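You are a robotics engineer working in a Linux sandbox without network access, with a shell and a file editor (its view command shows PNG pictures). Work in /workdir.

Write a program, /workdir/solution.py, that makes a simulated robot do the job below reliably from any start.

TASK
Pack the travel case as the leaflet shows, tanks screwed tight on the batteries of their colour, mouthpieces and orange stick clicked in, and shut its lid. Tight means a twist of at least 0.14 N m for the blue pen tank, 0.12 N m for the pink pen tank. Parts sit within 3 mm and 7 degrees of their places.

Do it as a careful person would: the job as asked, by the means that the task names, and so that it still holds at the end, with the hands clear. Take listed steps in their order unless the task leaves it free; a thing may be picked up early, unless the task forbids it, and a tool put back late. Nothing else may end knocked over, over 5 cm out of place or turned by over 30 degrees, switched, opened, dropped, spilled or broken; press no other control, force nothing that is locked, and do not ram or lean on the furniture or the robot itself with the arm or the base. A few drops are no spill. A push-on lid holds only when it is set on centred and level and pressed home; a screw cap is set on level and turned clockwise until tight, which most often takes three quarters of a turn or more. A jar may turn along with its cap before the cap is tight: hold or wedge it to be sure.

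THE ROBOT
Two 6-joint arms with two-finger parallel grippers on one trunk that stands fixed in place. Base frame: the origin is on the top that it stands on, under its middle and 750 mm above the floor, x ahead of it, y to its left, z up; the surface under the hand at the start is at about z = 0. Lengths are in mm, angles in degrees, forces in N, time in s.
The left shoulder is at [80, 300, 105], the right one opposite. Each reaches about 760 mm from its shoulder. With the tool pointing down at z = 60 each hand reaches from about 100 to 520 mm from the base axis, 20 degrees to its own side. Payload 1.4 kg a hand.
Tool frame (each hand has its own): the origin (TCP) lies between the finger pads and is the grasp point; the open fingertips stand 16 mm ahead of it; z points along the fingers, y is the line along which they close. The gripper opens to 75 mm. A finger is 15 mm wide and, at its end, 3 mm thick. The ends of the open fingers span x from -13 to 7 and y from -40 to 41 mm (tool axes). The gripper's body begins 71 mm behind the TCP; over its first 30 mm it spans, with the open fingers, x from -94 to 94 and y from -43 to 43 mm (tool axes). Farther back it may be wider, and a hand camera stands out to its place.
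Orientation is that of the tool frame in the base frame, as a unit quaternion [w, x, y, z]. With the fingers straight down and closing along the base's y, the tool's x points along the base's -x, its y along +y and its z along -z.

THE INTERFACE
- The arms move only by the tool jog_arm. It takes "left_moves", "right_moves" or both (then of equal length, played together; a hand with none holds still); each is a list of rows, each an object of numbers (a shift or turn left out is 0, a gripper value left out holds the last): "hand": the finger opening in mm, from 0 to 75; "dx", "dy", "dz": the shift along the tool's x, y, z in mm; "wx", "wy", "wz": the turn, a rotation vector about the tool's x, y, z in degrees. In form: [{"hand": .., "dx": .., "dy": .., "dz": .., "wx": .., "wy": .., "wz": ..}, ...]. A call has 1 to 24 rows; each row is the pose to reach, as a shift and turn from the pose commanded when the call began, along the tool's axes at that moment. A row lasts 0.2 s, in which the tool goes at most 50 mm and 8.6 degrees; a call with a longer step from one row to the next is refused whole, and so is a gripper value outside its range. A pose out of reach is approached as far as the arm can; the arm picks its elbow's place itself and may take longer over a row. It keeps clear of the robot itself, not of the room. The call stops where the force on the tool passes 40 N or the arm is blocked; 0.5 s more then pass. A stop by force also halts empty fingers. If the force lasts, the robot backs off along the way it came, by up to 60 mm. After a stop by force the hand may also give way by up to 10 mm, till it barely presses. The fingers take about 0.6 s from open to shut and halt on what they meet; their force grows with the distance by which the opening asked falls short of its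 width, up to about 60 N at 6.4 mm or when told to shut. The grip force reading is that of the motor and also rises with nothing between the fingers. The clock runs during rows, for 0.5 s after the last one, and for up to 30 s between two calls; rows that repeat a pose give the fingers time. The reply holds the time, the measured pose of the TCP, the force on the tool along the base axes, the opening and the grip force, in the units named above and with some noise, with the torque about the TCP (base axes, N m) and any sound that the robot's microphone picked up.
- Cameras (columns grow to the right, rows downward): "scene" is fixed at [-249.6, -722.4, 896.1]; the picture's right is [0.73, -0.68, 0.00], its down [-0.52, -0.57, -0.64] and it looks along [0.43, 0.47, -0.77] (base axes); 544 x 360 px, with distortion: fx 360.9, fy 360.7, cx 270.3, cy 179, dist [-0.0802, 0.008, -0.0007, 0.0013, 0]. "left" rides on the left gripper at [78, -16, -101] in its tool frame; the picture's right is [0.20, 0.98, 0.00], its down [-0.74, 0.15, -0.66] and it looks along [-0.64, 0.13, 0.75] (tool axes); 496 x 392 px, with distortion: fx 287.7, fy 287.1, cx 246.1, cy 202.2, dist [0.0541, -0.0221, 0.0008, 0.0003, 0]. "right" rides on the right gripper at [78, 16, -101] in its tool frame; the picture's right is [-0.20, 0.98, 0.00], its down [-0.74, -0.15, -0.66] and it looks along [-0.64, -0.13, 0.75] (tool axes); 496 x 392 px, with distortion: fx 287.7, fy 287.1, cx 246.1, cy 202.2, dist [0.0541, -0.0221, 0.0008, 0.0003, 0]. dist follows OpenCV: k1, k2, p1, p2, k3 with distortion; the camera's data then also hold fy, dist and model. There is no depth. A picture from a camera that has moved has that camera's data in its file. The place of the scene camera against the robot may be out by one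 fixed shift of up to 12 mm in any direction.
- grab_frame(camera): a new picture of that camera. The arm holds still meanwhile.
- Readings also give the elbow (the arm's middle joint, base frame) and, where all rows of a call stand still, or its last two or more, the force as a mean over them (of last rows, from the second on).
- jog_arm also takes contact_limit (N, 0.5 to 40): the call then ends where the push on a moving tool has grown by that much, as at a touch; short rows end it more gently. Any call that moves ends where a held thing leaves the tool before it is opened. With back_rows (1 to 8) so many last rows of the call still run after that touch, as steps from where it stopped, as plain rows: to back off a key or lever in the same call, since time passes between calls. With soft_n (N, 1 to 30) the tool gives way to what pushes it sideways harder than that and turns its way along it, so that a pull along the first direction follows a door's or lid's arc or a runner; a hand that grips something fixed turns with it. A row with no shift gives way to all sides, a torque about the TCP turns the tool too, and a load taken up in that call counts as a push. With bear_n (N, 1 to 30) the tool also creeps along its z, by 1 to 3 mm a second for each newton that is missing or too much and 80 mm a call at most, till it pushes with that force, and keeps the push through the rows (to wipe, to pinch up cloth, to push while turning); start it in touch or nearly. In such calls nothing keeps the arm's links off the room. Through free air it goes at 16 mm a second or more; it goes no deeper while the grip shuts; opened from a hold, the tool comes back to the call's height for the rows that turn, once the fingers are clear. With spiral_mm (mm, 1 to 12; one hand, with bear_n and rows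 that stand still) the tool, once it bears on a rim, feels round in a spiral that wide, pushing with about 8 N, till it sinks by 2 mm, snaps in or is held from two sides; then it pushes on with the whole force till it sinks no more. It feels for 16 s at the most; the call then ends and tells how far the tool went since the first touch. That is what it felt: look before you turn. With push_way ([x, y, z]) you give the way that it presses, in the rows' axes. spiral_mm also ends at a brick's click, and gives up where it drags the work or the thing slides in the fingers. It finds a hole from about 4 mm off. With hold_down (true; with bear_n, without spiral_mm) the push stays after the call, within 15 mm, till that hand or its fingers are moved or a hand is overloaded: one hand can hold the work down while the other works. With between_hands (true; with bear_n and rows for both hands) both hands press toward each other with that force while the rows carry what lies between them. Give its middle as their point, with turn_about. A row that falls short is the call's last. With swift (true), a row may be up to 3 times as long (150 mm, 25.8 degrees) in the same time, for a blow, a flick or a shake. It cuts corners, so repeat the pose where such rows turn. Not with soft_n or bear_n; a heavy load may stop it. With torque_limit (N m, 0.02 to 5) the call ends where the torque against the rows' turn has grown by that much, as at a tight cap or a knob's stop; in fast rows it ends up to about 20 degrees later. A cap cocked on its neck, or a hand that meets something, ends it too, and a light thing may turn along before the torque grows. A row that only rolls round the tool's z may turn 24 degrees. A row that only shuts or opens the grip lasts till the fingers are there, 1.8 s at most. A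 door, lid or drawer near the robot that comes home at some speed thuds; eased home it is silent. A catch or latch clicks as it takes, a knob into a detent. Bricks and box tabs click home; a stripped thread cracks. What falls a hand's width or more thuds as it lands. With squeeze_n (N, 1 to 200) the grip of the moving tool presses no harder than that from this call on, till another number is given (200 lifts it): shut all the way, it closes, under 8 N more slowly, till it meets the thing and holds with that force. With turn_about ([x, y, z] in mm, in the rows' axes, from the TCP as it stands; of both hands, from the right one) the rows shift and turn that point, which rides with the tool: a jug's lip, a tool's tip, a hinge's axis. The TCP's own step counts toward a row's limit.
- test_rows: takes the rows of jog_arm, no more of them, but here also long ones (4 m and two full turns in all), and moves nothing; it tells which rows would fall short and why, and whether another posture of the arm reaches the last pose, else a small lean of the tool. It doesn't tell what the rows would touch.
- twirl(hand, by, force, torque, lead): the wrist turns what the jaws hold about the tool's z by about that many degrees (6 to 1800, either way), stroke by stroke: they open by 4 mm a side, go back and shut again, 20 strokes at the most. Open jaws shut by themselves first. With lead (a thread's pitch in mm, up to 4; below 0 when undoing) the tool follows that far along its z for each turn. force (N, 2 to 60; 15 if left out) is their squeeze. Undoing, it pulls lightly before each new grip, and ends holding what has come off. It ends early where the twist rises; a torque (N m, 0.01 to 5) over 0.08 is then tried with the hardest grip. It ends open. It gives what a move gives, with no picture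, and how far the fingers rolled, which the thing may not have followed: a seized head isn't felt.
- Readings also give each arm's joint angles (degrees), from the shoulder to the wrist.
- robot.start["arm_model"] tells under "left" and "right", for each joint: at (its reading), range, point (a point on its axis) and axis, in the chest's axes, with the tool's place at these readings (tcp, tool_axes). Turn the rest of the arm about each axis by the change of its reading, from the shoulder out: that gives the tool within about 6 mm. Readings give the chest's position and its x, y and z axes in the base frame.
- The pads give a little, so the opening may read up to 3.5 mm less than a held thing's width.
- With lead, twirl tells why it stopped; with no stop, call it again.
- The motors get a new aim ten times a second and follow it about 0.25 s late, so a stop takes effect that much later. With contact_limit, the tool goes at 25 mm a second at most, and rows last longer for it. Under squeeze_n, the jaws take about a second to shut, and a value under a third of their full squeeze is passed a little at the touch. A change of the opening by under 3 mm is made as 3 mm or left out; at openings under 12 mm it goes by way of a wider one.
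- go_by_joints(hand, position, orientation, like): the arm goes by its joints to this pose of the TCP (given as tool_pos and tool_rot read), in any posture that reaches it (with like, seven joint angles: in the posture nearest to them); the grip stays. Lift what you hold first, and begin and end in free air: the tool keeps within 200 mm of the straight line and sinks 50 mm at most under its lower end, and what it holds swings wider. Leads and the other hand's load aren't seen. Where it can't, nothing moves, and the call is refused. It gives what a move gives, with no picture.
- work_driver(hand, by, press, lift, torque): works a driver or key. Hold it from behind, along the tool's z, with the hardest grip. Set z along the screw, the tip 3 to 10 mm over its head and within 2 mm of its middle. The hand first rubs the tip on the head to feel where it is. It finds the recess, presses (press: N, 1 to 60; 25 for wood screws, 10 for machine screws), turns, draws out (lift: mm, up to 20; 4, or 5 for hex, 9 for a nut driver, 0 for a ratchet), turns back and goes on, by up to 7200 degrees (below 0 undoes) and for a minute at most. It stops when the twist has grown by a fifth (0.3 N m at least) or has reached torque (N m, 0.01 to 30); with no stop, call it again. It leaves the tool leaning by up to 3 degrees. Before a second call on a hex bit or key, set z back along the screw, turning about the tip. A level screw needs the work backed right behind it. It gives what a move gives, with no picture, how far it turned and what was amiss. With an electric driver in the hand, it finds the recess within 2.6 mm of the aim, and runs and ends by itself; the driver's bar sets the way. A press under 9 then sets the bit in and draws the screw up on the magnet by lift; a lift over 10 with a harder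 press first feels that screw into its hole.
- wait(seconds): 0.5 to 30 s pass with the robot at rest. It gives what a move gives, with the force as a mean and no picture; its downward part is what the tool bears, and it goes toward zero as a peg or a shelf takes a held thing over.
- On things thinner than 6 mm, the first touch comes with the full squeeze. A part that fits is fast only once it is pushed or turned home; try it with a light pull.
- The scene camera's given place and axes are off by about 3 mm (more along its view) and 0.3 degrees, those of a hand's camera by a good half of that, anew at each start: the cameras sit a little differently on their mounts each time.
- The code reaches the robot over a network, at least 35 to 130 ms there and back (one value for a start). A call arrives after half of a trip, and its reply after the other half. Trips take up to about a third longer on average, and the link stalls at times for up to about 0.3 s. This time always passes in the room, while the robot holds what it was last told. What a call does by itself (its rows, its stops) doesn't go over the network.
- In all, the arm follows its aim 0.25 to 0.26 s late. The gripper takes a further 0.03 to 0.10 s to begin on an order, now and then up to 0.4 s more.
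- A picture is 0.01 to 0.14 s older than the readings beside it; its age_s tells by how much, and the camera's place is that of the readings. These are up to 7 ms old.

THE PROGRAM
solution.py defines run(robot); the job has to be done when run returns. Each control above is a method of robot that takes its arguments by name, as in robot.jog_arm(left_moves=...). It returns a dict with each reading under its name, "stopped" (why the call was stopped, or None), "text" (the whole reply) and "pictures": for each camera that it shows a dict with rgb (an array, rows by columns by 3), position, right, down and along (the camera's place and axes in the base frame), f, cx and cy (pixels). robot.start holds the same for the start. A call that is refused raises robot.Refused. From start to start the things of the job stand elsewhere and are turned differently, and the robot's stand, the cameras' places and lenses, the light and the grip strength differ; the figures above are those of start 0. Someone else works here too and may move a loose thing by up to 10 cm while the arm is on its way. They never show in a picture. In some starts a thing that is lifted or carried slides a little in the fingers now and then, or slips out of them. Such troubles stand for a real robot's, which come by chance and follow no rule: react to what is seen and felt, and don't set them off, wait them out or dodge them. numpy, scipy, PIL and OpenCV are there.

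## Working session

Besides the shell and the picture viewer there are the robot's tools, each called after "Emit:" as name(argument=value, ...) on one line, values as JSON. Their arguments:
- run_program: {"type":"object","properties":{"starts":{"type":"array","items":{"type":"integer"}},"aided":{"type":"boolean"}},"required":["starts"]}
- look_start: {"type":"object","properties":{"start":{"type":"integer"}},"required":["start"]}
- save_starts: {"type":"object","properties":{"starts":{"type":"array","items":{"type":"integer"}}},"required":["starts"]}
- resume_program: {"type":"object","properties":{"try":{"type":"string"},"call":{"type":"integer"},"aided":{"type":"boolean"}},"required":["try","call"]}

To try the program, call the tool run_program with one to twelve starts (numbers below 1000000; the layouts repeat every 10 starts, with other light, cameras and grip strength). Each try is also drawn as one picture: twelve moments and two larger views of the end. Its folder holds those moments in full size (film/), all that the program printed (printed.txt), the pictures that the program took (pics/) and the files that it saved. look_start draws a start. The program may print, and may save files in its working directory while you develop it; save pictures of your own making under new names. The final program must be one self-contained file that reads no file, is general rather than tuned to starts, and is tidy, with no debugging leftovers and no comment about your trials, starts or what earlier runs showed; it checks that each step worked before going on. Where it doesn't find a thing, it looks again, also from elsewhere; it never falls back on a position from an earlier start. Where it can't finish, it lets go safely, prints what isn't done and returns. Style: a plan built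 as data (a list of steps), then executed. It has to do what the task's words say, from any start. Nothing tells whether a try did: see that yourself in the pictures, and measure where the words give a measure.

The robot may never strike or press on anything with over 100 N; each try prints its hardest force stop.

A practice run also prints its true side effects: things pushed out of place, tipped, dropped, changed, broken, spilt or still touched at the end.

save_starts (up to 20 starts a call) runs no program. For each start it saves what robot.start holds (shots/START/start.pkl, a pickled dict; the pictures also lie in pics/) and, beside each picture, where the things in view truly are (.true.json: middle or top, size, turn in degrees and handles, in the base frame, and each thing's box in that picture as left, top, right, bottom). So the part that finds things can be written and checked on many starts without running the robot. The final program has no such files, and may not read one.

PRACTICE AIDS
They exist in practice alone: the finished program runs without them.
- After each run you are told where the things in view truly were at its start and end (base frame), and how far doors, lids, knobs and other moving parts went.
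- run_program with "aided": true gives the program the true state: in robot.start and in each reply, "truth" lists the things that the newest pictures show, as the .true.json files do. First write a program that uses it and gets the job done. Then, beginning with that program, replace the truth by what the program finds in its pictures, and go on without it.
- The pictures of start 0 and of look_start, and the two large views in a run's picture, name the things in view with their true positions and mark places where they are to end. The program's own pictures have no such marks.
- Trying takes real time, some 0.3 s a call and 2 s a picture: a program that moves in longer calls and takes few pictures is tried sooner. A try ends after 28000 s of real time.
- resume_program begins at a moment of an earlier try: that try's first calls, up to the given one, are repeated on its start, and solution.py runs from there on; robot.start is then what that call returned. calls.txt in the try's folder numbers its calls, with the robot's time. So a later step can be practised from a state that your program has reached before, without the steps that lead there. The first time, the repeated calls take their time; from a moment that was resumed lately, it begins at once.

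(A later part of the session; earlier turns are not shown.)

```bash
cd /workdir && cat src/g_world.py src/i_find.py
```

```text
# ---------------------------------------------------------------- the world as the program knows it

LINK_BALLS = [(1, [(0, 0, 0)], 47), (1, [(0, 0, 44)], 43), (1, [(0, 0, z) for z in range(88, 221, 44)], 36), (1, [(0, 0, 264)], 42),
              (2, [(0, 0, 0), (-40, 0, 30)] + [(-60, 0, z) for z in range(65, 246, 45)], 38),
              (3, [(-15, 0, 35)], 36), (4, [(0, 0, 0), (-30, 0, 0), (-55, 0, 0), (0, 0, 40), (0, 0, 70)], 33),
              (6, [(x, y, -80) for x in (-70, -44, -18) for y in (-28, 0, 28)], 19)]
UPPER_LINK = Solid(np.vstack([apply(spin(X, 90), drum(-33, 33, 30, 30).corners), drum(200, UPPER_ARM, 30, 30).corners]))
TRUNK = [drum(0, 65, 60, 60), drum(65, 115, 42, 42), drum(0, 700, 24, 28).at(shift(z=105) @ spin(Y, -19.3))]


def hand_balls(hand, opening):
    """Balls (x, y, z, radius) that fill the fingers and the camera, in the tool's frame."""
    balls = [(85, -17 * SIDE[hand], -111, 20)] + [(x, -0.2 * x * SIDE[hand], -112, 12) for x in (5, 30, 55)]
    for z, back, radius in ((14.3, -5.8, 2), (9, -10, 2.3), (2, -16, 3), (-7, -23, 3.8), (-19, -33, 6), (-36, -45, 9.5), (-56, -66, 14)):
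        for x in np.linspace(6 - radius, back, 2 + int(-back // 18)):
            balls += [(x, s * (opening / 2 + radius), z, radius) for s in (-1, 1)]
    return np.array(balls, float)


def filling(shape):
    """Balls that fill a part."""
    if isinstance(shape, Round):
        return np.array([(0, 0, z, max(r0, r1)) for z0, z1, r0, r1, _ in shape.sections
                         for z in np.linspace(z0, z1, 2 + int((z1 - z0) / 9))])
    return np.array([(x, 0, z, y) for hx, y, z0, z1, _, _ in shape.boxes for x in (y - hx, hx - y)
                     for z in np.linspace(z0, z1, 4)])


def apart(a, ra, b, rb):
    """The least distance between two sets of balls, for each row of their centres."""
    return (np.linalg.norm(a[:, :, None] - b[:, None], axis=3) - ra[:, None] - rb).min((1, 2))


class View:
    """A hand camera's picture, and the arm's joints and opening at that time."""

    def __init__(self, hand, pic, q, opening):
        self.hand, self.pic, self.q, self.opening = hand, pic, q, opening


class World:
    def __init__(self, start):
        self.things = catalogue()
        self.bodies = [thing for thing in self.things.values() if thing.parent is None]
        self.belief = Belief(self.bodies)
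        self.q, self.read, self.opening, self.force, self.torque, self.sounds = {}, {}, {}, {}, {}, []
        self.note(start)

    def note(self, reply):
        for hand in SIDE:
            w, x, y, z = reply[f"{hand}_tool_rot"]
            self.read[hand] = frame(reply[f"{hand}_tool_pos"], Rotation.from_quat([x, y, z, w]).as_matrix())
            q = inverse(hand, self.read[hand])
            if hand in self.q and np.abs(q - self.q[hand]).max() > 0.3:
                self.belief.stir(hand, q - self.q[hand])
            self.q[hand], self.opening[hand] = q, reply[f"{hand}_gripper_width"]
            self.force[hand], self.torque[hand] = vec(*reply[f"{hand}_force"]), vec(*reply[f"{hand}_wrist_torque"])
        if reply.get("heard"):
            self.sounds.append(str(reply["heard"]))

    def pose(self, thing):
        if isinstance(thing, str):
            return self.belief.tool(thing, self.q[thing])
        return self.belief.body(thing) if thing.parent is None else self.pose(thing.parent) @ thing.local

    def family(self, thing):
        """A thing or a hand's load, with all that rides on it, as (thing, pose in the first one's frame)."""
        found = [] if isinstance(thing, str) else [(thing, np.eye(4))]
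        for child in self.things.values():
            if child.parent == thing:
                found += [(rider, child.local @ T) for rider, T in self.family(child)]
        return found

    def solids(self, parents, without=()):
        return [solid.at(self.pose(parent) @ T) for parent in parents for thing, T in self.family(parent)
                if thing not in without for solid in thing.shape.solids]

    def balls(self, hand, q, opening, loaded=True):
        """Centres, for each row of joint readings, and radii of balls that fill an arm and its load."""
        L = self.belief.links(hand, np.atleast_2d(q))
        ends = [hand_balls(hand, opening)]
        for thing, T in self.family(hand) if loaded else []:
            ends.append(filling(thing.shape))
            ends[-1][:, :3] = apply(T, ends[-1][:, :3])
        ends = np.vstack(ends)
        centres = [apply(L[k], pts) for k, pts, _ in LINK_BALLS] + [apply(L[6], ends[:, :3])]
        return np.concatenate(centres, 1), np.concatenate([[r] * len(pts) for _, pts, r in LINK_BALLS] + [ends[:, 3]])

    def robot_mask(self, pic, camera):
        """Where the arms stand in the scene camera's picture."""
        mask = np.zeros((pic.height, pic.width), np.float32)
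        for hand in SIDE:
            centres, radii = self.balls(hand, self.q[hand], self.opening[hand])
            for p, r in zip(apply(inv(camera), centres[0]), radii):
                if p[2] > 50:
                    cv2.circle(mask, np.rint(pic.pixels(p)).astype(int).tolist(), int((r + 6) * pic.f[0] / p[2]), 1, -1)
        return mask

    def spots(self, body):
        return [(apply(T, p), colour) for thing, T in self.family(body) for p, colour in thing.shape.spots]

    # ------------------------------------------------------------ seeing

    def camera(self, view, x=None):
        return self.belief.tool(view.hand, view.q, x) @ self.belief.mount(view.hand, x)

    def hand_solids(self, view):
        return [solid.at(inv(self.belief.mount(view.hand))) for solid in finger_solids(view.opening) + [RAIL]]

    def hand_mask(self, view, loaded=True):
        load = [solid.at(inv(self.camera(view))) for solid in self.solids([view.hand]) if loaded]
        mask = view.pic.silhouette([solid.corners for solid in self.hand_solids(view) + load])
        return cv2.dilate(mask, np.ones((13, 13), np.uint8))

    def outline(self, view, members):
        """A function that gives the edges of a group of things that the camera can see, for a pose of the group."""
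        things = [thing for thing, _ in members]
        fingers, margin = self.hand_solids(view), 0.8 if view.opening < 11 else 2.0
        mate = OTHER[view.hand]
        others = self.solids(self.bodies + list(SIDE), things) + [solid.at(self.pose(mate)) for solid in finger_solids(self.opening[mate])]
        others.append(UPPER_LINK.at(self.belief.links(view.hand, view.q)[1]))
        others = [solid.at(inv(self.camera(view))) for solid in others]
        own = [[solid.at(T) for solid in thing.shape.solids] for thing, T in members]

        def visible(pose):
            eye, found = inv(pose)[:3, 3], []
            for i, (thing, T) in enumerate(members):
                E = moved(T, thing.shape.outline(apply(inv(T), eye)))
                E = E[view.pic.frames(apply(pose, E[:, :3]))]
                found.append(unhidden(E, eye, sum(own[:i] + own[i + 1:], []), 0.8))
            E = unhidden(moved(pose, np.vstack(found)), np.zeros(3), others, 0.8)
            for solid in fingers:
                E = E[~solid.hides(1.6 * E[:, :3], np.zeros(3), margin)]
            return moved(inv(pose), E)
        return visible

    def fit_fingers(self, view):
        """Learn where the camera sits on the hand from the outline of the empty fingers."""
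        def model(x):
            return inv(self.belief.mount(view.hand, x))
        start, _, S = self.belief.expect(model, [view.hand])
        E = finger_edges(view.opening, MOUNT[view.hand][:3, 3])
        E = E[view.pic.frames(apply(start, E[:, :3]))]
        fit = fit_pose(view.pic, lambda _: E, start, np.linalg.inv(S), reaches=(12, 9, 6, 4, 3, 2, 2))
        if fit.share > 0.6:
            self.belief.learn(model, [view.hand], fit)
        return fit

    def fit_body(self, view, body):
        """Fit a body, with all that stands on it, from where it is believed to be and from around there."""
        def model(x):
            return inv(self.camera(view, x)) @ self.belief.body(body, x)
        prior, _, S = self.belief.expect(model, [view.hand, body])
        visible = self.outline(view, [(thing, T) for thing, T in self.family(body) if thing.untouched])
        fits = [fit_pose(view.pic, visible, prior, np.linalg.inv(S), prior, (5, 4, 3, 2, 2))]
        around = min(3 * math.sqrt(S[0, 0] + S[1, 1]), 35)
        if around > 5 and len(visible(prior)) > 10:
            for start in sweep(view.pic, self.hand_mask(view), visible(prior), prior, around, min(around / 5, 5)):
                fits.append(fit_pose(view.pic, visible, start, np.linalg.inv(S), prior, (8, 8, 6, 5, 4, 3, 2, 2)))
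        fit = max(fits, key=lambda f: f.share * f.count)
        miss = twist_of(inv(prior) @ fit.pose)
        fit.surprise = math.sqrt(miss @ np.linalg.solve(S, miss))
        fit.take = lambda: self.belief.learn(model, [view.hand, body], fit)
        return fit

    def fit_offered(self, view, part):
        """Fit what the other hand holds, and so learn how the two hands stand to each other."""
        def model(x):
            return inv(self.camera(view, x)) @ self.belief.tool(part.parent, self.q[part.parent], x) @ part.local
        floor = np.diag(np.square([0.8, 0.8, 0.8, 0.7, 0.7, 0.7]))
        prior, _, S = self.belief.expect(model, list(SIDE), floor)
        visible = self.outline(view, self.family(part))
        plane = frame(apply(prior, 40 * Z))
        starts = sweep(view.pic, self.hand_mask(view), moved(inv(plane) @ prior, visible(prior)), plane, 22, 2.5)
        fits = [fit_pose(view.pic, visible, start, np.linalg.inv(S), prior, (6, 6, 5, 4, 3, 2, 2))
                for start in [prior] + [start @ inv(plane) @ prior for start in starts]]
        fit = max(fits, key=lambda f: f.share * f.count)
        fit.miss = twist_of(inv(prior) @ fit.pose)
        fit.take = lambda: self.belief.learn(model, list(SIDE), fit, floor)
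        return fit

    def fit_part(self, view, part, local, pivot, play, tries=((0,) * 6,), reaches=(6, 4, 3, 3, 2.5)):
        """Fit a part that sits at local on its parent, with some play (mm, degrees) in the frame pivot, from each try at it."""
        seat = inv(self.camera(view)) @ self.pose(part.parent) @ pivot
        visible = self.outline(view, [(thing, inv(pivot) @ local @ T) for thing, T in self.family(part)])
        fits = [fit_pose(view.pic, visible, seat @ twist(v), loose(*play), seat, reaches) for v in tries]
        for fit in fits:
            fit.miss = twist_of(inv(seat) @ fit.pose)
            fit.local = pivot @ twist(fit.miss) @ inv(pivot) @ local
        return max(fits, key=lambda f: f.share * f.count - np.sum(np.square(f.miss / play)))

    def fit_slid(self, view, part):
        """Fit a held part anywhere in the plane between the fingers."""
        pivot = shift(z=10) @ spin(X, 90)
        plane = inv(self.camera(view)) @ self.pose(part.parent) @ pivot
        E = self.outline(view, [(thing, inv(pivot) @ part.local @ T) for thing, T in self.family(part)])(plane)
        starts = sweep(view.pic, self.hand_mask(view, False), E, plane, 9, 15, 5) if len(E) > 10 else [plane]
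        return self.fit_part(view, part, part.local, pivot, (4, 4, 0.3, 0.7, 1, 8), [twist_of(inv(plane) @ T) for T in starts])

    # ------------------------------------------------------------ keeping clear

    def floor(self, pts):
        """Away from the things of the job the table's load is unknown, so the arms stay the higher the farther out."""
        away = np.full(pts.shape[:-1], np.inf)
        for body in self.bodies:
            local = apply(inv(self.pose(body)), pts)[..., :2]
            away = np.minimum(away, np.linalg.norm(np.maximum(np.abs(local) - body.shape.ground, 0), axis=-1))
        return np.clip(1.8 * (away - 75), 0, 245)

    def clearance(self, hand, opening, without=(), loaded=True, partner=True):
        """A function that gives, for rows of joint readings, the arm's least distance to anything."""
        solids = self.solids(self.bodies, without) + TRUNK
        planes = np.vstack([solid.planes for solid in solids]).astype(np.float32)
        cuts = np.cumsum([0] + [len(solid.planes) for solid in solids[:-1]])
        other = OTHER[hand]
        mate, mate_radii = self.balls(other, self.q[other], self.opening[other])
        upper, outer = (sum(len(pts) for k, pts, _ in LINK_BALLS if k <= last) for last in (1, 3))
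        foot = apply(shift(60, 300 * SIDE[hand]), [(0, y, z) for y, z in ((-65, -35), (65, -35), (0, 10), (0, 55))])

        def least(q):
            centres, radii = self.balls(hand, q, opening, loaded)
            free, r = centres[:, upper:].astype(np.float32), radii[upper:]
            gaps = np.maximum.reduceat(free @ planes[:, :3].T + planes[:, 3], cuts, axis=2).min(2)
            gaps = (np.minimum(gaps, free[..., 2] - self.floor(free)) - r).min(1)
            trunk = np.concatenate([centres[:, :upper], np.broadcast_to(foot, (len(centres), 4, 3))], 1)
            gaps = np.minimum(gaps, apart(centres[:, outer:], radii[outer:], trunk, np.r_[radii[:upper], [48] * 4]))
            return np.minimum(gaps, apart(centres, radii, mate, mate_radii) - 4) if partner else gaps
        return least


def route(start, goal, clearance, margin):
    """Corner points of a free way between two sets of joint readings, or None."""
    ends = np.array([start, goal])
    allowed = clearance(ends) - 1.5

    def free(a, b):
        way = np.linspace(a, b, 2 + int(np.abs((b - a) * JOINT_REACH).sum() / 16))
        gone = np.linalg.norm((way[:, None] - ends) * JOINT_REACH, axis=2)
        need = np.minimum(margin, (allowed + 0.12 * gone).min(1))
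        return all((clearance(way[k::4]) >= need[k::4]).all() for k in range(min(4, len(way))))

    def length(path):
        return np.linalg.norm(np.diff(path, axis=0) * JOINT_REACH, axis=1).sum()

    def branch(tree, k):
        return [] if k is None else branch(tree, tree[k][1]) + [tree[k][0]]

    if free(start, goal):
        return [start, goal]
    rng, trees, paths = np.random.default_rng(0), [[(start, None)], [(goal, None)]], []
    for attempt in range(1200):
        spread = 6 + min(attempt / 6, 45)
        q = start + (goal - start) * rng.uniform() if attempt % 3 else ends[rng.integers(2)]
        q = np.clip(q + rng.normal(size=6) * spread * vec(0.6, 1, 1, 1, 0.5, 1), JOINT_LOW + 4, JOINT_HIGH - 4)
        if clearance(q)[0] < margin / 2:
            continue
        joined = []
        for tree in trees:
            k = int(np.argmin([length([node, q]) for node, _ in tree]))
            if free(tree[k][0], q):
                tree.append((q, k))
                joined.append(branch(tree, len(tree) - 1))
        if len(joined) == 2:
            paths.append(joined[0] + joined[1][-2::-1])
        if len(paths) >= 3:
            break
    for path in paths:
        k = 1
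        while k < len(path) - 1:
            if free(path[k - 1], path[k + 1]):
                del path[k]
            else:
                k += 1
    return min(paths, key=length, default=None)


# ---------------------------------------------------------------- finding the case and the holders

class Cell:
    """The robot and what it knows of its table."""

    def __init__(self, robot):
        self.robot, self.world = robot, World(robot.start)
        self.things = self.world.things
        self.arms = {hand: Arm(robot, self.world, hand) for hand in SIDE}

    def nearest(self, p):
        return min(self.arms.values(), key=lambda arm: arm.distance(p))

    def lift_blind(self, arm):
        """Rise and draw in from where the hand stands, over whatever may be on the table."""
        here = arm.pose[:3, 3]
        heading = arm.heading(here)
        inward = min(0.0, 300 - arm.distance(here)) * vec(math.cos(math.radians(heading)), math.sin(math.radians(heading)), 0)
        for share, z, pitch in ((0, 175, 10), (0.5, 240, 25), (1, 320, 45)):
            T = pointing((here + share * inward) * vec(1, 1, 0) + max(z, here[2]) * Z, heading, pitch)
            if joint_room(arm.joints(T)) > 0:
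                arm.slide(T, 30)

    def swing(self, arm, heading):
        """Turn a raised arm so far toward its own side."""
        goal = np.r_[-heading, arm.q[1:]]
        way = np.linspace(inverse(arm.hand, arm.aim), goal, 2 + int(abs(goal[0] - arm.q[0]) / 5))
        arm.play(list(forward(arm.hand, way[1:])))

    def scene_guesses(self, shots, bodies):
        """Likely places of each body, from scene pictures patched together where the arms hide them."""
        rgb = np.array([data["rgb"] for data, _ in shots], np.float32)
        free = np.array([cv2.distanceTransform((mask == 0).astype(np.uint8), cv2.DIST_L2, 3) for _, mask in shots])
        levels = np.median(rgb[:, free.min(0) > 0], 1)
        rgb *= (levels[0] / levels)[:, None, None]
        pic = Picture(dict(shots[0][0], rgb=np.take_along_axis(rgb, np.minimum(free, 40).argmax(0)[None, ..., None], 0)[0]))
        hidden = (free.max(0) == 0).astype(np.float32)
        return {body: search(pic, pic.pose, hidden, self.world.spots(body), (230, 0), (300, 800)) for body in bodies}

    def scene_shot(self):
        data = self.robot.grab_frame(camera="scene")["pictures"]["scene"]
        pic = Picture(data)
        return data, self.world.robot_mask(pic, pic.pose)

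    def overlook(self, arm, T, half, distance, margin, roll=None, lowest=0):
        """Take a picture of a level patch (pose T, half sizes) from about that distance, keeping a margin to everything."""
        rng, belief = np.random.default_rng(0), self.world.belief
        q = rng.uniform((-50, -55, 60, 20, 50, -105), (50, 60, 160, 84, 130, 105), (30000, 6))
        q[:, 0] -= SIDE[arm.hand] * arm.heading(T[:3, 3])
        q = q[(np.abs(q[:, 1:4].sum(1) - 155) < 40) & (q[:, 0] > -130) & (q[:, 0] < 150)]
        q = q[belief.tool(arm.hand, q)[:, 2, 3] > lowest]
        cameras = belief.tool(arm.hand, q) @ belief.mount(arm.hand)
        patch = apply(T, [(a * half[0], b * half[1], 20) for a in (-1, -0.35, 0.35, 1) for b in (-1, -0.35, 0.35, 1)])
        sights = patch - cameras[:, None, :3, 3]
        far = np.linalg.norm(sights, axis=2)
        u, v, w = np.moveaxis(sights @ cameras[:, :3, :3], 2, 0)
        shown = (np.abs(u) < 0.75 * w) & (v > -0.62 * w) & (v < (-0.15 + 0.35 * (np.abs(u) < 0.25 * w)) * w)
        merit = shown.mean(1) - 0.8 * np.abs(np.log(far.mean(1) / distance)) - 0.8 * (sights[..., 2] / far).mean(1)
        if roll is not None:
            merit -= np.abs(q[:, 5] - roll) / 120 + np.abs(q[:, 1:4].sum(1) - 180) / 80 + np.abs(q[:, 4] - 90) / 150
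        q = q[np.argsort(-merit)[:400]]
        opening = arm.opening if arm.load else 75
        q = q[self.world.clearance(arm.hand, opening)(q) > margin]
        if not len(q):
            raise Trouble(f"the {arm.hand} camera can't get over {np.round(T[:3, 3])}")
        arm.travel_joints(q[0], opening if opening == 75 else None, margin)
        return arm.look()

    def sight(self, view, body, span=130):
        """Pin a body down in a picture: where it is believed to be, or else anywhere near; tells whether it worked."""
        world, belief = self.world, self.world.belief
        fit = world.fit_body(view, body)
        if not (fit.share > 0.42 and fit.count > 15 and fit.surprise < 6):
            before = belief.x.copy(), belief.P.copy()
            guesses = search(view.pic, world.camera(view), world.hand_mask(view), world.spots(body), belief.of(body), (span, span))
            fits = {}
            for _, *place in guesses:
                belief.put(body, place, 20, 6)
                fits[tuple(place)] = world.fit_body(view, body)
            place, fit = max(fits.items(), key=lambda entry: entry[1].share * entry[1].count)
            belief.put(body, place, 20, 6)
            trace("wide", body.name, fit.share, fit.count, fit.surprise)
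            if not (fit.share > 0.42 and fit.count > 60 and fit.surprise < 6):
                belief.x, belief.P = before
                return False
        fit.take()
        trace("sight", body.name, fit.share, fit.count, fit.surprise, belief.of(body))
        return True

    def see(self, arm, body):
        """Look at a body that should be in view, and not far from where it was."""
        view, before = arm.look(), self.world.pose(body)
        if not self.sight(view, body) or np.linalg.norm(twist_of(inv(before) @ self.world.pose(body))) > 12:
            raise Trouble(f"the {body.name} isn't where it was")
        return view

    def inspect(self, arm, body, distance=300, margin=50, roll=None, lowest=0):
        """Look at a body from above; tells whether it was found."""
        view = self.overlook(arm, self.world.pose(body), (90, 65), distance, margin, roll, lowest)
        if arm.load is None:
            self.world.fit_fingers(view)
        return self.sight(view, body)

    def survey(self, bodies):
        """Find bodies with the scene camera, then go round them with each hand that can reach them."""
        world, shots = self.world, [self.scene_shot()]
        for arm in self.arms.values():
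            self.lift_blind(arm)
            self.swing(arm, 45)
        for heading in (80, 45, -5):
            self.swing(self.nearest(shots[0][0]["position"]), heading)
            shots.append(self.scene_shot())
        guesses = self.scene_guesses(shots, bodies)
        for body in bodies:
            trace("guess", body.name, guesses[body][0], guesses[body][1][0])
            world.belief.put(body, guesses[body][0][1:], 12, 3)
        for body in bodies:
            for place in [guess[1:] for guess in guesses[body]] + [(220, y, 0) for y in range(-500, 501, 200)]:
                world.belief.put(body, place, 12, 3)
                first = self.nearest(place)
                if self.inspect(first, body, lowest=200):
                    break
                self.park(first)
            else:
                raise Trouble(f"the {body.name} wasn't found")
            for arm in (first, self.arms[OTHER[first.hand]]):
                if arm is first or (arm.distance(world.pose(body)[:3, 3]) < 480 and self.inspect(arm, body)):
                    self.inspect(arm, body, 220, 35, 60)
                    self.inspect(arm, body, 220, 25, -60)
                self.park(arm)

    def look_again(self):
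        """Look whether each body that still matters is where it was; gives those that weren't seen."""
        missing = []
        for body in filter(self.world.spots, self.world.bodies):
            arm = self.nearest(self.world.pose(body)[:3, 3])
            if not (self.inspect(arm, body, lowest=200) and self.inspect(arm, body, 220, 35, 60)):
                missing.append(body)
            self.park(arm)
        return missing

    def park(self, arm):
        heading = 15 * SIDE[arm.hand]
        T = pointing(vec(60, 300 * SIDE[arm.hand], 290) + apply(spin(Z, heading), 210 * X), heading, 40)
        if np.linalg.norm((T - arm.pose)[:3, 3]) > 20:
            arm.travel(T)
```

```bash
cd /workdir && cat src/d_things.py src/h_arm.py src/x_bot.py
```

```text
# ---------------------------------------------------------------- the things of the job

# The way each colour leans from grey, in the logarithms of red, green and blue.
HUE = {"blue": vec(-.17, -.06, .23), "pink": vec(.24, -.21, -.03), "orange": vec(.44, -.01, -.43),
       "green": vec(-.27, .27, 0), "yellow": vec(.3, .18, -.48), "brown": vec(.2, -.02, -.18),
       "red": vec(.54, -.28, -.26), "brass": vec(.24, .07, -.31), "lining": vec(-.37, -.05, .42)}
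# How the colour changes from a part to what lies behind it.
AWAY = {"blue": vec(1, .8, .3), "pink": vec(.2, 1, .6), "orange": vec(-.8, 0, 1), "green": vec(1, .2, .6),
        "yellow": vec(-.2, 0, 1), "brown": vec(.6, .9, 1), "red": vec(0, 1, 1), "brass": vec(-.3, .1, 1)}

FOAM_TOP = 22.0
RINGS = {"brown": 54, "green": 18, "yellow": -18, "red": -54}
RING_X = 88
COIL_HOLES = [(x, 58) for x in (-88, -56, -24, 8)]
BATTERY_SOCKETS = {"blue": (-70, 45), "pink": (-20, 45)}
PEN_SLOTS = {"pink": -23, "blue": -55}
LID_OPEN, LID_DEPTH = 112.0, 34.0


def on_axis(colour, *heights):
    return [(z * Z, colour) for z in heights]


def battery(colour):
    away, fade = AWAY[colour], 0.2 - unit(HUE[colour])
    return Round([(0, 3.2, 6.8, 6.8, ANY), (3.2, 61.8, 6.75, 6.75, away), (61.8, 70, 6.9, 6.9, ANY), (70, 74, 3, 3, AWAY["brass"])],
                 on_axis(colour, 28, 46), lines=[(3.2, 6.9, -fade), (55.6, 6.9, away), (58, 6.9, -away), (61.8, 6.9, fade)])


def tank(colour):
    away, fade = AWAY[colour], 0.2 - unit(HUE[colour])
    return Round([(0, 8, 6.9, 6.9, ANY), (8, 36.7, 6.55, 6.55, away), (36.7, 45, 6.9, 6.9, ANY)],
                 on_axis(colour, 22), lines=[(8, 6.9, -fade), (36.7, 6.9, fade), (45, 6.9, ANY)], bore=2.95)


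def refill(colour):
    away = AWAY[colour]
    return Round([(0, 3.3, 9.5, 9.5, ANY), (3.3, 24.3, 9.5, 9.5, away), (24.3, 26, 9.5, 9.5, None), (26, 30.5, 9.5, 7.2, None),
                  (30.5, 40, 7.2, 7.2, away), (40, 46, 3.5, 3.5, None)],
                 on_axis(colour, 12, 38), lines=[(3.3, 9.5, -away), (24.3, 9.5, away), (30.5, 7.2, -away)])


MOUTHPIECE = Round([(0, 6, 2.6, 2.6, LIGHTER), (6, 13, 4.6, 4, LIGHTER), (13, 20, 4, 4.3, LIGHTER)], on_axis("black", 13))
COIL = Round([(0, 24.3, 5.35, 5.35, ANY), (24.3, 26, 5.35, 3, None)], on_axis("brass", 18),
             lines=[(15.5, 5.35, vec(-.1, .3, 1)), (18, 5.35, vec(-.5, -.7, -1))])
CAR_PLUG = Round([(0, 3, 2.5, 2.5, None), (3, 10, 6, 9.4, LIGHTER), (10, 37.6, 9.4, 9.4, LIGHTER), (37.6, 49.4, 10.3, 10.3, ANY)],
                 on_axis("black", 12, 30), lines=[(37.6, 10.3, LIGHTER)])
WALL_PLUG = Block([(7.5, 3, 0, 16, 0, None), (15, 11, 16, 46, 3, ANY)], [], slot=(6.2, 2.4))
STICK = Block([(5.9, 2.1, 0, 10, 0, ANY), (8.65, 4.7, 10, 37.8, 1.5, AWAY["orange"])], on_axis("orange", 16, 30))


class Holder:
    ground = 100, 75

    def __init__(self, top, sockets):
        self.top, self.spots = top, []
        self.solids = [box((-100, 100), (-75, 75), (0, top))]
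        self.rim = np.vstack([rim_edges(oblong(0, 0, 100, 75), top, ANY, 3.5)]
                             + [round_edge((x, y, top), r, LIGHTER, round(3 * r)) for x, y, r in sockets])

    def outline(self, eye):
        return self.rim


class Case:
    ground = 112.5, 80

    def __init__(self):
        self.top = FOAM_TOP
        self.solids = [box((-112.5, 112.5), (-80, 80), (0, FOAM_TOP))]
        self.marks = np.vstack(
            [round_edge((RING_X, y, FOAM_TOP), 13.5, AWAY[c] - 0.3, 32) for c, y in RINGS.items()]
            + [round_edge((43, y, FOAM_TOP), 5, AWAY[c] - 0.3, 14) for c, y in PEN_SLOTS.items()]
            + [round_edge((x, y, FOAM_TOP), 6.05, LIGHTER, 20) for x, y in COIL_HOLES]
            + [rim_edges(oblong(0, 0, 109.3, 76.9), FOAM_TOP, -LIGHTER, 4.5)])
        plug = [(-101, 9), (-84.6, 9), (-84.6, 15.5), (-53.3, 15.5), (-53.3, 9.75), (-21.4, 9.75)]
        pens = [(-68, -73), (-42, -73)]
        for y in sorted(PEN_SLOTS.values()):
            side = [(-42, 7.53), (16.5, 7.53), (16.5, 5.3), (30.7, 5.3)]
            pens += [(x, y - w) for x, w in side] + [(x, y + w) for x, w in side[::-1]]
        pens += [(-42, -5), (-68, -5)]
        for y in sorted(PEN_SLOTS.values())[::-1]:
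            pens += [(-68, y + 7.53), (-101, y + 7.53), (-101, y - 7.53), (-68, y - 7.53)]
        pockets = oblong(25, 18, 26, 11), [(x, 18 - w) for x, w in plug] + [(x, 18 + w) for x, w in plug[::-1]], pens
        self.rims = np.vstack([rim_edges(p, FOAM_TOP, LIGHTER) for p in pockets])
        self.spots = ([(vec(RING_X, y + side, FOAM_TOP), c) for c, y in RINGS.items() for side in (-11.5, 11.5)]
                      + [(vec(x, y, FOAM_TOP), "foam") for x in (-95, -40, 25, 62) for y in (-70, -39, 0, 41, 68)]
                      + [(vec(x, y, 12), "black") for x in (-113, 113) for y in (-60, 0, 60)]
                      + [(vec(x, y, 12), "black") for x in (-80, 0, 80) for y in (-81, 84)]
                      + [(vec(x, y, 0), "white") for x in (-135, 135) for y in (-95, -30)])

    def outline(self, eye):
        sight = eye - self.rims[:, :3]
        facing = np.sum(sight * self.rims[:, 6:9], 1) < -0.15 * np.linalg.norm(sight, axis=1)
        return np.vstack([self.marks, self.rims[facing]])


class Lid:
    """In its own frame the hinge is the x axis, and the shut lid lies toward -y."""
    solids = [box((-112.5, 112.5), (-161, 0), (0, LID_DEPTH))]
    points = list(itertools.product(np.linspace(-112.5, 112.5, 7), np.linspace(-161, 0, 7), (0, LID_DEPTH)))
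    spots = [(vec(x, y, LID_DEPTH - 4), "lining") for x in (-75, 0, 75) for y in (-40, -125)]

    @staticmethod
    def hinged(angle):
        return shift(0, 81, FOAM_TOP) @ spin(X, -angle)

    @staticmethod
    def outline(eye):
        middle = shift(y=-80.5)
        return moved(middle, slab_outline(apply(inv(middle), eye), 112.5, 80.5, 0, LID_DEPTH, LIGHTER, 0.5, 5))


class Thing:
    """A shape, and where it is: on the table (no parent), on another thing, or in a hand (the hand's name).

    Its seat is where it belongs on its parent; local is where it was last seen there; a hunch is a place not yet borne out.
    """

    def __init__(self, name, shape, parent=None, local=None):
        self.name, self.shape, self.parent, self.local = name, shape, parent, local
        self.seat, self.hunch, self.untouched = local, None, True

    def put(self, parent, local):
        self.parent, self.local, self.seat, self.hunch, self.untouched = parent, local, local, None, False


def catalogue():
    columns, case = (-69, -23, 23, 69), Thing("case", Case())
    stand = Thing("pen parts holder", Holder(20, [(x, y, r) for x in (-70, -20) for y, r in ((45, 7.6), (-2, 7.6), (-50, 3.6))]))
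    tray = Thing("refill holder", Holder(14, [(x, y, r) for x in columns for y, r in ((48, 10.1), (-1, 6.1))]))
    things = [case, stand, tray, Thing("lid", Lid, case, Lid.hinged(LID_OPEN)),
              Thing("blue battery", battery("blue"), stand, shift(*BATTERY_SOCKETS["blue"], 4)),
              Thing("pink battery", battery("pink"), stand, shift(*BATTERY_SOCKETS["pink"], 4)),
              Thing("pink tank", tank("pink"), stand, shift(-70, -2, 8)),
              Thing("blue tank", tank("blue"), stand, shift(-20, -2, 8)),
              Thing("blue mouthpiece", MOUTHPIECE, stand, shift(-70, -50, 14)),
              Thing("pink mouthpiece", MOUTHPIECE, stand, shift(-20, -50, 14)),
              Thing("wall plug", WALL_PLUG, stand, shift(55, 35, 4)),
              Thing("stick", STICK, stand, shift(55, -40, 10)),
              Thing("car plug", CAR_PLUG, tray, shift(-25.1, -50, 21) @ spin(Y, 90))]
    for i, (x, colour) in enumerate(zip(columns, ("green", "yellow", "brown", "red"))):
        things += [Thing(f"{colour} refill", refill(colour), tray, shift(x, 48, 4)),
                   Thing(f"coil {i + 1}", COIL, tray, shift(x, -1, 5))]
    things[3].untouched = False
    return {thing.name: thing for thing in things}


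# ---------------------------------------------------------------- moving an arm

class Trouble(Exception):
    """A step didn't go as it should."""


DEAD_BAND = vec(0.21, 0.32, 0.29, 0.33, 0.29, 0.25)


def lead(step):
    """By how much the joints have to be told more than a step, to overcome their friction."""
    more = 0 * step
    for _ in range(8):
        more = DEAD_BAND * np.tanh((step + more) / 0.5)
    return more


class Arm:
    """One arm. Poses given to it are true poses of its tool in the base frame.

    The robot takes rows from its commanded pose, which it doesn't tell; aim is the estimate of that pose.
    """

    def __init__(self, robot, world, hand):
        self.robot, self.world, self.hand = robot, world, hand
        self.forget_aim()

    @property
    def pose(self):
        return self.world.pose(self.hand)

    @property
    def q(self):
        return self.world.q[self.hand]

    @property
    def opening(self):
        return self.world.opening[self.hand]

    @property
    def load(self):
        return next((thing for thing in self.world.things.values() if thing.parent == self.hand), None)

    def joints(self, T):
        return self.world.belief.joints(self.hand, T)

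    def reachable(self, T):
        """Joint readings for a pose; where the wrist can't bend that far, the tool leans outward a little."""
        axis = apply(spin(Z, self.heading(T[:3, 3])), -Y)
        for lean in np.arange(0, 6, 0.5):
            q = self.joints(frame(T[:3, 3], turn(lean * axis) @ T[:3, :3]))
            if joint_room(q) > 0.4:
                return q
        raise Trouble(f"the {self.hand} hand can't reach {np.round(T[:3, 3])}")

    def forget_aim(self):
        self.aim, self.aim_doubt = self.world.read[self.hand], 6.0

    def learn_aim(self, expected, travelled):
        """After a free move, put part of what the arm missed its mark by down to the estimate of the aim."""
        doubt = self.aim_doubt + 0.05 + (travelled / 200) ** 2 * (1 + self.aim_doubt)
        gain = doubt / (doubt + 1)
        self.aim = self.aim @ twist(gain * twist_of(inv(forward(self.hand, expected)) @ self.world.read[self.hand]))
        self.aim_doubt = gain

    def play(self, aims, opening=None, **options):
        """Send commanded poses as rows; tells whether the robot took them all."""
        for k in range(0, len(aims), 24):
            rows = [dict(zip(("dx", "dy", "dz", "wx", "wy", "wz"), twist_of(inv(self.aim) @ T).round(4).tolist()))
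                    for T in aims[k:k + 24]]
            if opening is not None:
                rows = [dict(row, hand=float(opening)) for row in rows]
            reply = self.robot.jog_arm(**{f"{self.hand}_moves": rows}, **options)
            self.world.note(reply)
            self.aim = aims[k:k + 24][-1]
            if reply["stopped"] or any("reach" in key for key in reply):
                self.forget_aim()
                if reply["stopped"] and (self.load or "held thing" not in reply["stopped"]):
                    raise Trouble(f"the {self.hand} arm {reply['stopped']}")
                return False
        return True

    def follow(self, poses, free=True):
        """Go through poses, one a row; free says that nothing is expected to hold the arm back."""
        start, path = self.pose[:3, 3], np.array([self.reachable(T) for T in poses])
        aims = list(forward(self.hand, path + lead(path - np.vstack([[self.q] * 4, path])[:len(path)])))
        gap = twist_of(inv(self.aim) @ aims[0])
        more = int(max(np.linalg.norm(gap[:3]) / 45, np.linalg.norm(gap[3:]) / 8))
        if self.play([blend(self.aim, aims[0], (k + 1) / (more + 1)) for k in range(more)] + aims) and free:
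            self.learn_aim(path[-1], np.linalg.norm(self.pose[:3, 3] - start))

    def slide(self, T, step=12.0, free=True):
        """Go straight to T."""
        here = self.pose
        way = twist_of(inv(here) @ T)
        count = max(1, math.ceil(np.linalg.norm(way[:3]) / step), math.ceil(np.linalg.norm(way[3:]) / 5))
        self.follow([blend(here, T, (k + 1) / count) for k in range(count)], free)

    def travel(self, T, opening=None):
        """Go to T by a way that is clear of everything."""
        self.travel_joints(self.reachable(T), opening)

    def travel_joints(self, goal, opening=None, margin=18.0):
        clearance = self.world.clearance(self.hand, max(self.opening, opening or 0))
        path = route(self.q, goal, clearance, margin) if clearance(goal)[0] > -6 else None
        if path is None:
            trace("no way", self.q, goal, clearance(np.linspace(self.q, goal, 12)))
            raise Trouble(f"no free way for the {self.hand} hand")
        aims, start = [], self.pose[:3, 3]
        corners = [inverse(self.hand, self.aim)] + path[1:-1] + [goal + lead(goal - path[-2])]
        for a, b in zip(corners, corners[1:]):
            way = forward(self.hand, np.linspace(a, b, 41))
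            steps = np.array([twist_of(inv(A) @ B) for A, B in zip(way, way[1:])])
            rows = 40 * max(np.linalg.norm(steps[:, :3], axis=1).max() / 38, np.linalg.norm(steps[:, 3:], axis=1).max() / 7.5)
            share = np.r_[0.4, np.ones(math.ceil(rows)), 0.5, 0.2].cumsum()
            aims += list(forward(self.hand, a + np.outer(share / share[-1], b - a)))
        if self.play(aims, opening):
            self.learn_aim(goal, np.linalg.norm(self.pose[:3, 3] - start))
        if np.linalg.norm((self.world.read[self.hand] - aims[-1])[:3, 3]) > 15:
            self.forget_aim()
            raise Trouble(f"the {self.hand} hand was held up on its way")

    def settle(self, T, tip=(0, 0, 0), across=0.5, along=1.0, tries=7):
        """Go on till a point of the tool is where it is at T, within so much across the tool and along it."""
        for _ in range(tries):
            miss = apply(T, tip) - apply(self.pose, tip)
            lean = np.linalg.norm(twist_of(inv(self.pose) @ T)[3:])
            if np.linalg.norm(miss @ T[:3, :2]) < across and abs(miss @ T[:3, 2]) < along and lean < 1.0:
                break
            self.slide(T if lean > 0.6 else frame(miss) @ self.pose, 6)

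    def bear(self, T, more):
        """Bear down harder by so many mm of command, and steer the tool back over T and to its attitude."""
        miss = (T - self.pose)[:3, 3] * vec(0.7, 0.7, 0) - more * Z
        lean = turn(0.7 * turn_of(T[:3, :3] @ self.pose[:3, :3].T))
        self.play([frame(self.aim[:3, 3] + miss, lean @ self.aim[:3, :3])])

    def ease(self):
        """Stop pushing on whatever the tool bears on."""
        for _ in range(2):
            self.slide(self.pose, free=False)

    def grip(self, opening, force=200.0):
        """Set the fingers; gives the opening that they come to."""
        self.play([self.aim], opening, squeeze_n=force)
        for _ in range(4):
            before = self.opening
            self.play([self.aim])
            if abs(self.opening - before) < 0.3:
                break
        return self.opening

    def look(self):
        pic = Picture(self.robot.grab_frame(camera=self.hand)["pictures"][self.hand])
        return View(self.hand, pic, self.q, self.opening)

    def best(self, ways, opening, without=(), loaded=True, least=1.5, partner=False, checked=None):
        """Of (cost, poses) pairs, the poses that are all in reach and clear with the most room for the least cost, and their merit.

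        A way with next to no room is taken only where there is no other.
        """
        clearance, ranked = self.world.clearance(self.hand, opening, without, loaded, partner), []
        for cost, poses in ways:
            joints = [self.joints(T) for T in poses]
            room = min(joint_room(q) for q in joints)
            if room > -1:
                gaps = clearance(np.array(joints[:checked]))
                if gaps.min() > least - 1.5:
                    cost += 40 * (room < 2) + 40 * (gaps.min() < least)
                    ranked.append((np.minimum(gaps, 20).mean() + min(gaps.min(), 8) + 0.5 * min(room, 15) - cost, poses))
        return max(ranked, key=lambda entry: entry[0], default=(-math.inf, None))[::-1]

    def roll(self, T):
        """About how far the wrist is rolled with the tool pointing down at T."""
        return wrap(yaw_of(T) - self.heading(T[:3, 3]) - 180)

    def heading(self, p):
        return math.degrees(math.atan2(p[1] - 300 * SIDE[self.hand], p[0] - 60))

    def distance(self, p):
        return math.hypot(p[0] - 60, p[1] - 300 * SIDE[self.hand])

import pickle, time
np.set_printoptions(precision=2,suppress=True,linewidth=170)
def rdpose(r,h):
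    q=r[h+'_tool_rot']; return frame(r[h+'_tool_pos'],Rotation.from_quat([q[1],q[2],q[3],q[0]]).as_matrix())
def rdq(r,h): return np.delete(np.array(r[h+'_joint angles']),2)
TRACE=[]; REC=[None]
def _fmt(a):
    if isinstance(a,(float,np.floating)): return '%.2f'%a
    if isinstance(a,(tuple,list,np.ndarray)): return '['+' '.join(_fmt(b) for b in a)+']'
    return str(a)
def trace(*a):
    TRACE.append('%d '%(len(REC[0].log) if REC[0] else 0)+' '.join(_fmt(b) for b in a))
def snapshot(w):
    return dict(x=w.belief.x.copy(),P=w.belief.P.astype(np.float32),q=dict(w.q),opening=dict(w.opening),
                things={n:(getattr(t.parent,'name',t.parent),None if t.local is None else t.local.copy(),t.seat,t.untouched) for n,t in w.things.items()})
class Rec:
    def __init__(s,robot): s.r=robot; s.start=robot.start; s.log=[]; s.world=None; s.Refused=getattr(robot,'Refused',ValueError); REC[0]=s
    def __getattr__(s,name):
        def f(**k):
            r=getattr(s.r,name)(**k)
            s.log.append([name,k,r,snapshot(s.world) if name=='grab_frame' and s.world else None])
            odd=[(a,v) for a,v in r.items() if not a.startswith(('left_','right_','left j','right j','chest','clock','text','pictures','truth','taken','head pan','stop'+'s so','stopped in')) and v]
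            if odd: trace('   !',name,odd)
            return r
        return f
    def save(s):
        pickle.dump(MOVES,open('moves.pkl','wb'))
        pickle.dump((s.start,s.log),open('log.pkl','wb')); open('trace.txt','w').write('\n'.join(TRACE)+'\n')
plain_run=run
def run(robot):
    rec=Rec(robot)
    try: experiment(rec)
    except Exception:
        import traceback; trace(traceback.format_exc()); print(' | '.join(l.strip() for l in TRACE[-1].split('\n') if l.strip().startswith('File')).replace('File "solution.py", ','')[-200:],TRACE[-1].strip().split('\n')[-1])
    finally: rec.save()

def save_state(c,tag):
    w=c.world; S=snapshot(w); S['P']=w.belief.P.copy(); S['aims']={h:(a.aim,a.aim_doubt) for h,a in c.arms.items()}
    pickle.dump(S,open(f'state_{tag}.pkl','wb'))
def load_state(c,path):
    S=pickle.load(open(path,'rb')); w=c.world; w.belief.x,w.belief.P=S['x'],S['P'].astype(float)
    for n,(p,l,seat,u) in S['things'].items(): t=w.things[n]; t.parent,t.local,t.seat,t.untouched=w.things.get(p,p),l,seat,u
    for h,a in c.arms.items():
        if 'aims' in S: a.aim,a.aim_doubt=S['aims'][h]
    c.survey,survey=(lambda b:None),c.survey; c.look_round(); c.survey=survey

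MOVES=[]
def _follow(self,poses,free=True,_f=Arm.follow,**o):
    q0=self.q; goal=self.reachable(poses[-1]); doubt=self.aim_doubt; r=_f(self,poses,free,**o)
    MOVES.append((len(REC[0].log),self.hand,len(poses),free,q0,goal,self.q,doubt)); return r
Arm.follow=_follow
```

```bash
cd /workdir && cat src/e_search.py | sed -n 1,60p && cat ed.py dry.sh fake.py | head -120
```

```text
# ---------------------------------------------------------------- finding a body anywhere in a picture

GRID = 3.0


def likeness(pic):
    """For each colour's name, a picture of how like it each pixel is, from 0 to 1; the table's tint counts as none."""
    logs = np.log(pic.smooth + 10)
    small = cv2.resize(logs, None, fx=1 / 8, fy=1 / 8, interpolation=cv2.INTER_AREA)
    light = small.mean(2)
    bright, cast = (small - light[..., None])[light > np.median(light)], np.zeros(3)
    for spread in (0.12, 0.06, 0.04, 0.04):
        cast = np.average(bright, 0, np.exp(-0.5 * np.sum(np.square(bright - cast), 1) / spread ** 2) + 1e-12)
    white = cv2.GaussianBlur(cv2.dilate(light, np.ones((13, 13), np.uint8)), (0, 0), 4)
    dark = cv2.resize(white, (pic.width, pic.height)) - logs.mean(2)
    tint = logs - cast - logs.mean(2, keepdims=True)
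    strength = np.linalg.norm(tint, axis=2)
    maps = {"black": (dark - 0.6) / 0.4 - 4 * np.maximum(strength - 0.15, 0), "white": (0.6 - dark) / 0.3,
            "foam": np.minimum((tint[..., 2] - tint[..., 0]) / 0.06, np.minimum((0.25 - strength) / 0.1, (1.1 - dark) / 0.3))}
    for name, hue in HUE.items():
        along = tint @ unit(hue)
        maps[name] = (along - 1.3 * np.sqrt(np.maximum(strength ** 2 - along ** 2, 0)) - 0.04) / 0.14
    return {name: np.clip(m, 0, 1).astype(np.float32) for name, m in maps.items()}


def search(pic, camera, hidden, spots, middle, half, count=3):
    """The places (score, x, y, yaw) near middle at which a body's coloured spots suit the picture best."""
    pad = int(max(np.linalg.norm(p[:2]) for p, _ in spots) / GRID) + 2
    xs, ys = (middle[k] + GRID * np.arange(-int(half[k] / GRID) - pad, int(half[k] / GRID) + pad) for k in range(2))
    ground = np.stack(np.meshgrid(xs, ys, [0.0], indexing="ij"), -1)[:, :, 0]
    maps, views, layers = likeness(pic), {}, []
    for p, colour in spots:
        z = round(p[2] / 2) * 2
        if (z, colour) not in views:
            pts = apply(inv(camera), ground + z * Z)
            uv = pic.pixels(pts)
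            seen = (pic.frames(pts) & (pic.sample(uv, hidden) < 0.5)).astype(np.float32)
            like = pic.sample(uv, maps[colour]) * seen
            if colour in HUE and colour != "lining":
                like = cv2.dilate(like, np.ones((2, 2), np.uint8)) - 1.5 * cv2.blur(like, (17, 17))
            elif colour == "black":
                like = like - 0.7 * cv2.blur(like, (21, 21))
            views[z, colour] = (np.maximum(like, 0) - 0.3) * seen
        layers.append(views[z, colour])
    n, m = len(xs) - 2 * pad, len(ys) - 2 * pad
    best, heading = np.full((n, m), -np.inf, np.float32), np.zeros((n, m))
    for yaw in range(0, 360, 2):
        score = np.zeros((n, m), np.float32)
        for layer, (i, j, _) in zip(layers, np.rint(apply(spin(Z, yaw), [p for p, _ in spots]) / GRID).astype(int) + pad):
            score += layer[i:i + n, j:j + m]
        heading[score > best] = yaw
        np.maximum(best, score, out=best)
    found = []
    for _ in range(count):
        i, j = np.unravel_index(best.argmax(), best.shape)
        found.append((best[i, j] / len(spots), xs[i + pad], ys[j + pad], heading[i, j]))
        best[max(i - 8, 0):i + 9, max(j - 8, 0):j + 9] = -np.inf
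    return found
def edit(p,*pairs):
    s=open(p).read()
    for a,b in zip(pairs[::2],pairs[1::2]):
        assert s.count(a)==1,(p,a,s.count(a)); s=s.replace(a,b)
    open(p,'w').write(s)
def between(p,a,b,new):
    s=open(p).read(); i=s.index(a); j=s.index(b,i+1) if b else len(s); open(p,'w').write(s[:i]+new+s[j:])
#!/bin/bash
# dry.sh pattern starts... : dry runs in scratch folders
p=$1; shift
for i in "$@"; do (mkdir -p /tmp/f$i; cd /tmp/f$i; ln -sf /workdir/{solution.py,truth.pkl,shots} .; python3 /workdir/fake.py $i; grep "$p" trace.txt) > /tmp/f$i.out 2>&1 & 
[ $(jobs -r | wc -l) -ge 2 ] && wait -n; done; wait; for i in "$@"; do cat /tmp/f$i.out | cut -c1-250 | tr '\n' ';'; echo; done
# dry run of solution.py: perfect arm; vision is stubbed with the truth
import re,pickle,sys,time,numpy as np
g={'__name__':'sol'}; exec(compile(open('solution.py').read(),'solution.py','exec'),g); globals().update({k:v for k,v in g.items() if not k.startswith('__')})
TR=pickle.load(open('truth.pkl','rb')); NM={'case':'case','pen parts holder':'stand','refill holder':'tray'}
class Fake:
    Refused=ValueError
    def __init__(s,i):
        s.start=pickle.load(open(f'shots/{i}/start.pkl','rb')); s.T={h:rdpose(s.start,h) for h in SIDE}; s.w={h:75. for h in SIDE}; s.t=0; s.n=0; s.p=0
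    def reply(s):
        r={'heard':'snap','stopped':None,'text':'','clock':s.t}; s.n+=1
        for h in SIDE:
            x,y,z,w=Rotation.from_matrix(s.T[h][:3,:3]).as_quat()
            r.update({h+'_tool_pos':list(s.T[h][:3,3]),h+'_tool_rot':[w,x,y,z],h+'_gripper_width':s.w[h],h+'_force':[0,0,0],h+'_wrist_torque':[0,0,0],h+'_finger_force':0,h+'_joint angles':list(np.insert(inverse(h,s.T[h]),2,0))})
        return r
    def jog_arm(s,**k):
        for h in SIDE:
            rows=k.get(h+'_moves',[]); T0=s.T[h]; assert len(rows)<=24
            for r in rows:
                T=T0@twist([r.get(a,0) for a in('dx','dy','dz','wx','wy','wz')]); d=twist_of(inv(s.T[h])@T)
                assert np.linalg.norm(d[:3])<=50 and (np.linalg.norm(d[3:])<=8.6 or np.linalg.norm(d[3:5])<.01 and abs(d[5])<=24),d
                assert joint_room(inverse(h,T))>-.5,(h,inverse(h,T)); s.T[h]=T; s.t+=.2
                if 'hand' in r: s.w[h]=max(r['hand'],getattr(s,'width',0)) if r['hand']<3 else r['hand']
        s.t+=.5; return s.reply()
    def wait(s,**k): return s.reply()
    twirl=wait
    def go_by_joints(s,hand,position,orientation):
        w,x,y,z=orientation; s.T[hand]=frame(position,Rotation.from_quat([x,y,z,w]).as_matrix()); return s.reply()
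    def grab_frame(s,camera): s.p+=1; return {'pictures':s.start['pictures']}
class F:
    share=1;count=200;surprise=0
    def take(s): pass
LID=[112]
def fit_part(self,view,part,local,*a,**k):
    f=F(); f.local=local
    if part.name=='lid': f.share=float(np.allclose(local,Lid.hinged(LID[0])))
    return f
ll=Packer.lower_lid
def lower(s,a): ll(s,a); LID[0]=0
Packer.lower_lid=lower
tl=Packer.tip_lid
def tip(s,a):
    if tl(s,a): LID[0]=80; return True
Packer.tip_lid=tip
co=Hands.close_on
def close_on(s,arm,part,width,force): REC[0].r.width=width-1; co(s,arm,part,width,force)
Hands.close_on=close_on
sl=Packer.see_lid
def see(s): sl(s); s.lid.local=Lid.hinged(LID[0]); return LID[0]
Packer.see_lid=see
g['TIGHT']=-1; F.miss=np.zeros(6); World.fit_offered=lambda *a:F(); World.fit_fingers=lambda *a:F(); World.fit_body=lambda *a:F(); World.fit_part=fit_part
def once(c,step):
    try: step.action(c,*step.arguments); return True
    except Trouble as e: print('FAIL',e); g['print']=lambda *a:None
def layout(spec):
    "a start number, or A<offset>_<seed> / B<offset>_<seed>"
    if spec[0] not in 'AB': return int(spec),TR[int(spec)%10]
    off,seed=map(int,spec[1:].split('_')); u=np.random.default_rng(seed).uniform
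    L={'stand':(u(150,190),u(38,48),u(-102,-78)),'case':(u(195,225),u(-245,-195),u(-98,-82)),'tray':(u(160,225),u(-505,-478),u(-110,-70))}
    return (0,{k:(x,y+off,a) for k,(x,y,a) in L.items()}) if spec[0]=='A' else (2,{k:(400-x,off-y,a+180) for k,(x,y,a) in L.items()})
for spec in sys.argv[1:]:
    i,L=layout(spec)
    if spec[0] in 'AB': Packer.carry_out=once; Packer.give_up=lambda c:None; print(*[[round(a) for a in v] for v in L.values()])
    Cell.scene_guesses=lambda self,shots,bodies:{b:[(1,*L[NM[b.name]])]*3 for b in bodies}
    f=Fake(i); t=time.time(); del TRACE[:]; LID[0]=112; run(f); print(spec,'cpu %.0f'%(time.time()-t),[' '.join(l.split()[2:])[:-3] for l in TRACE if ' lean ' in l and abs(float(l.split()[-1])-15*('mouth' in l))>1],[l.split(None,1)[1] for l in TRACE if re.search(r'^\d+ (lid -?\d|tip)',l)])
```

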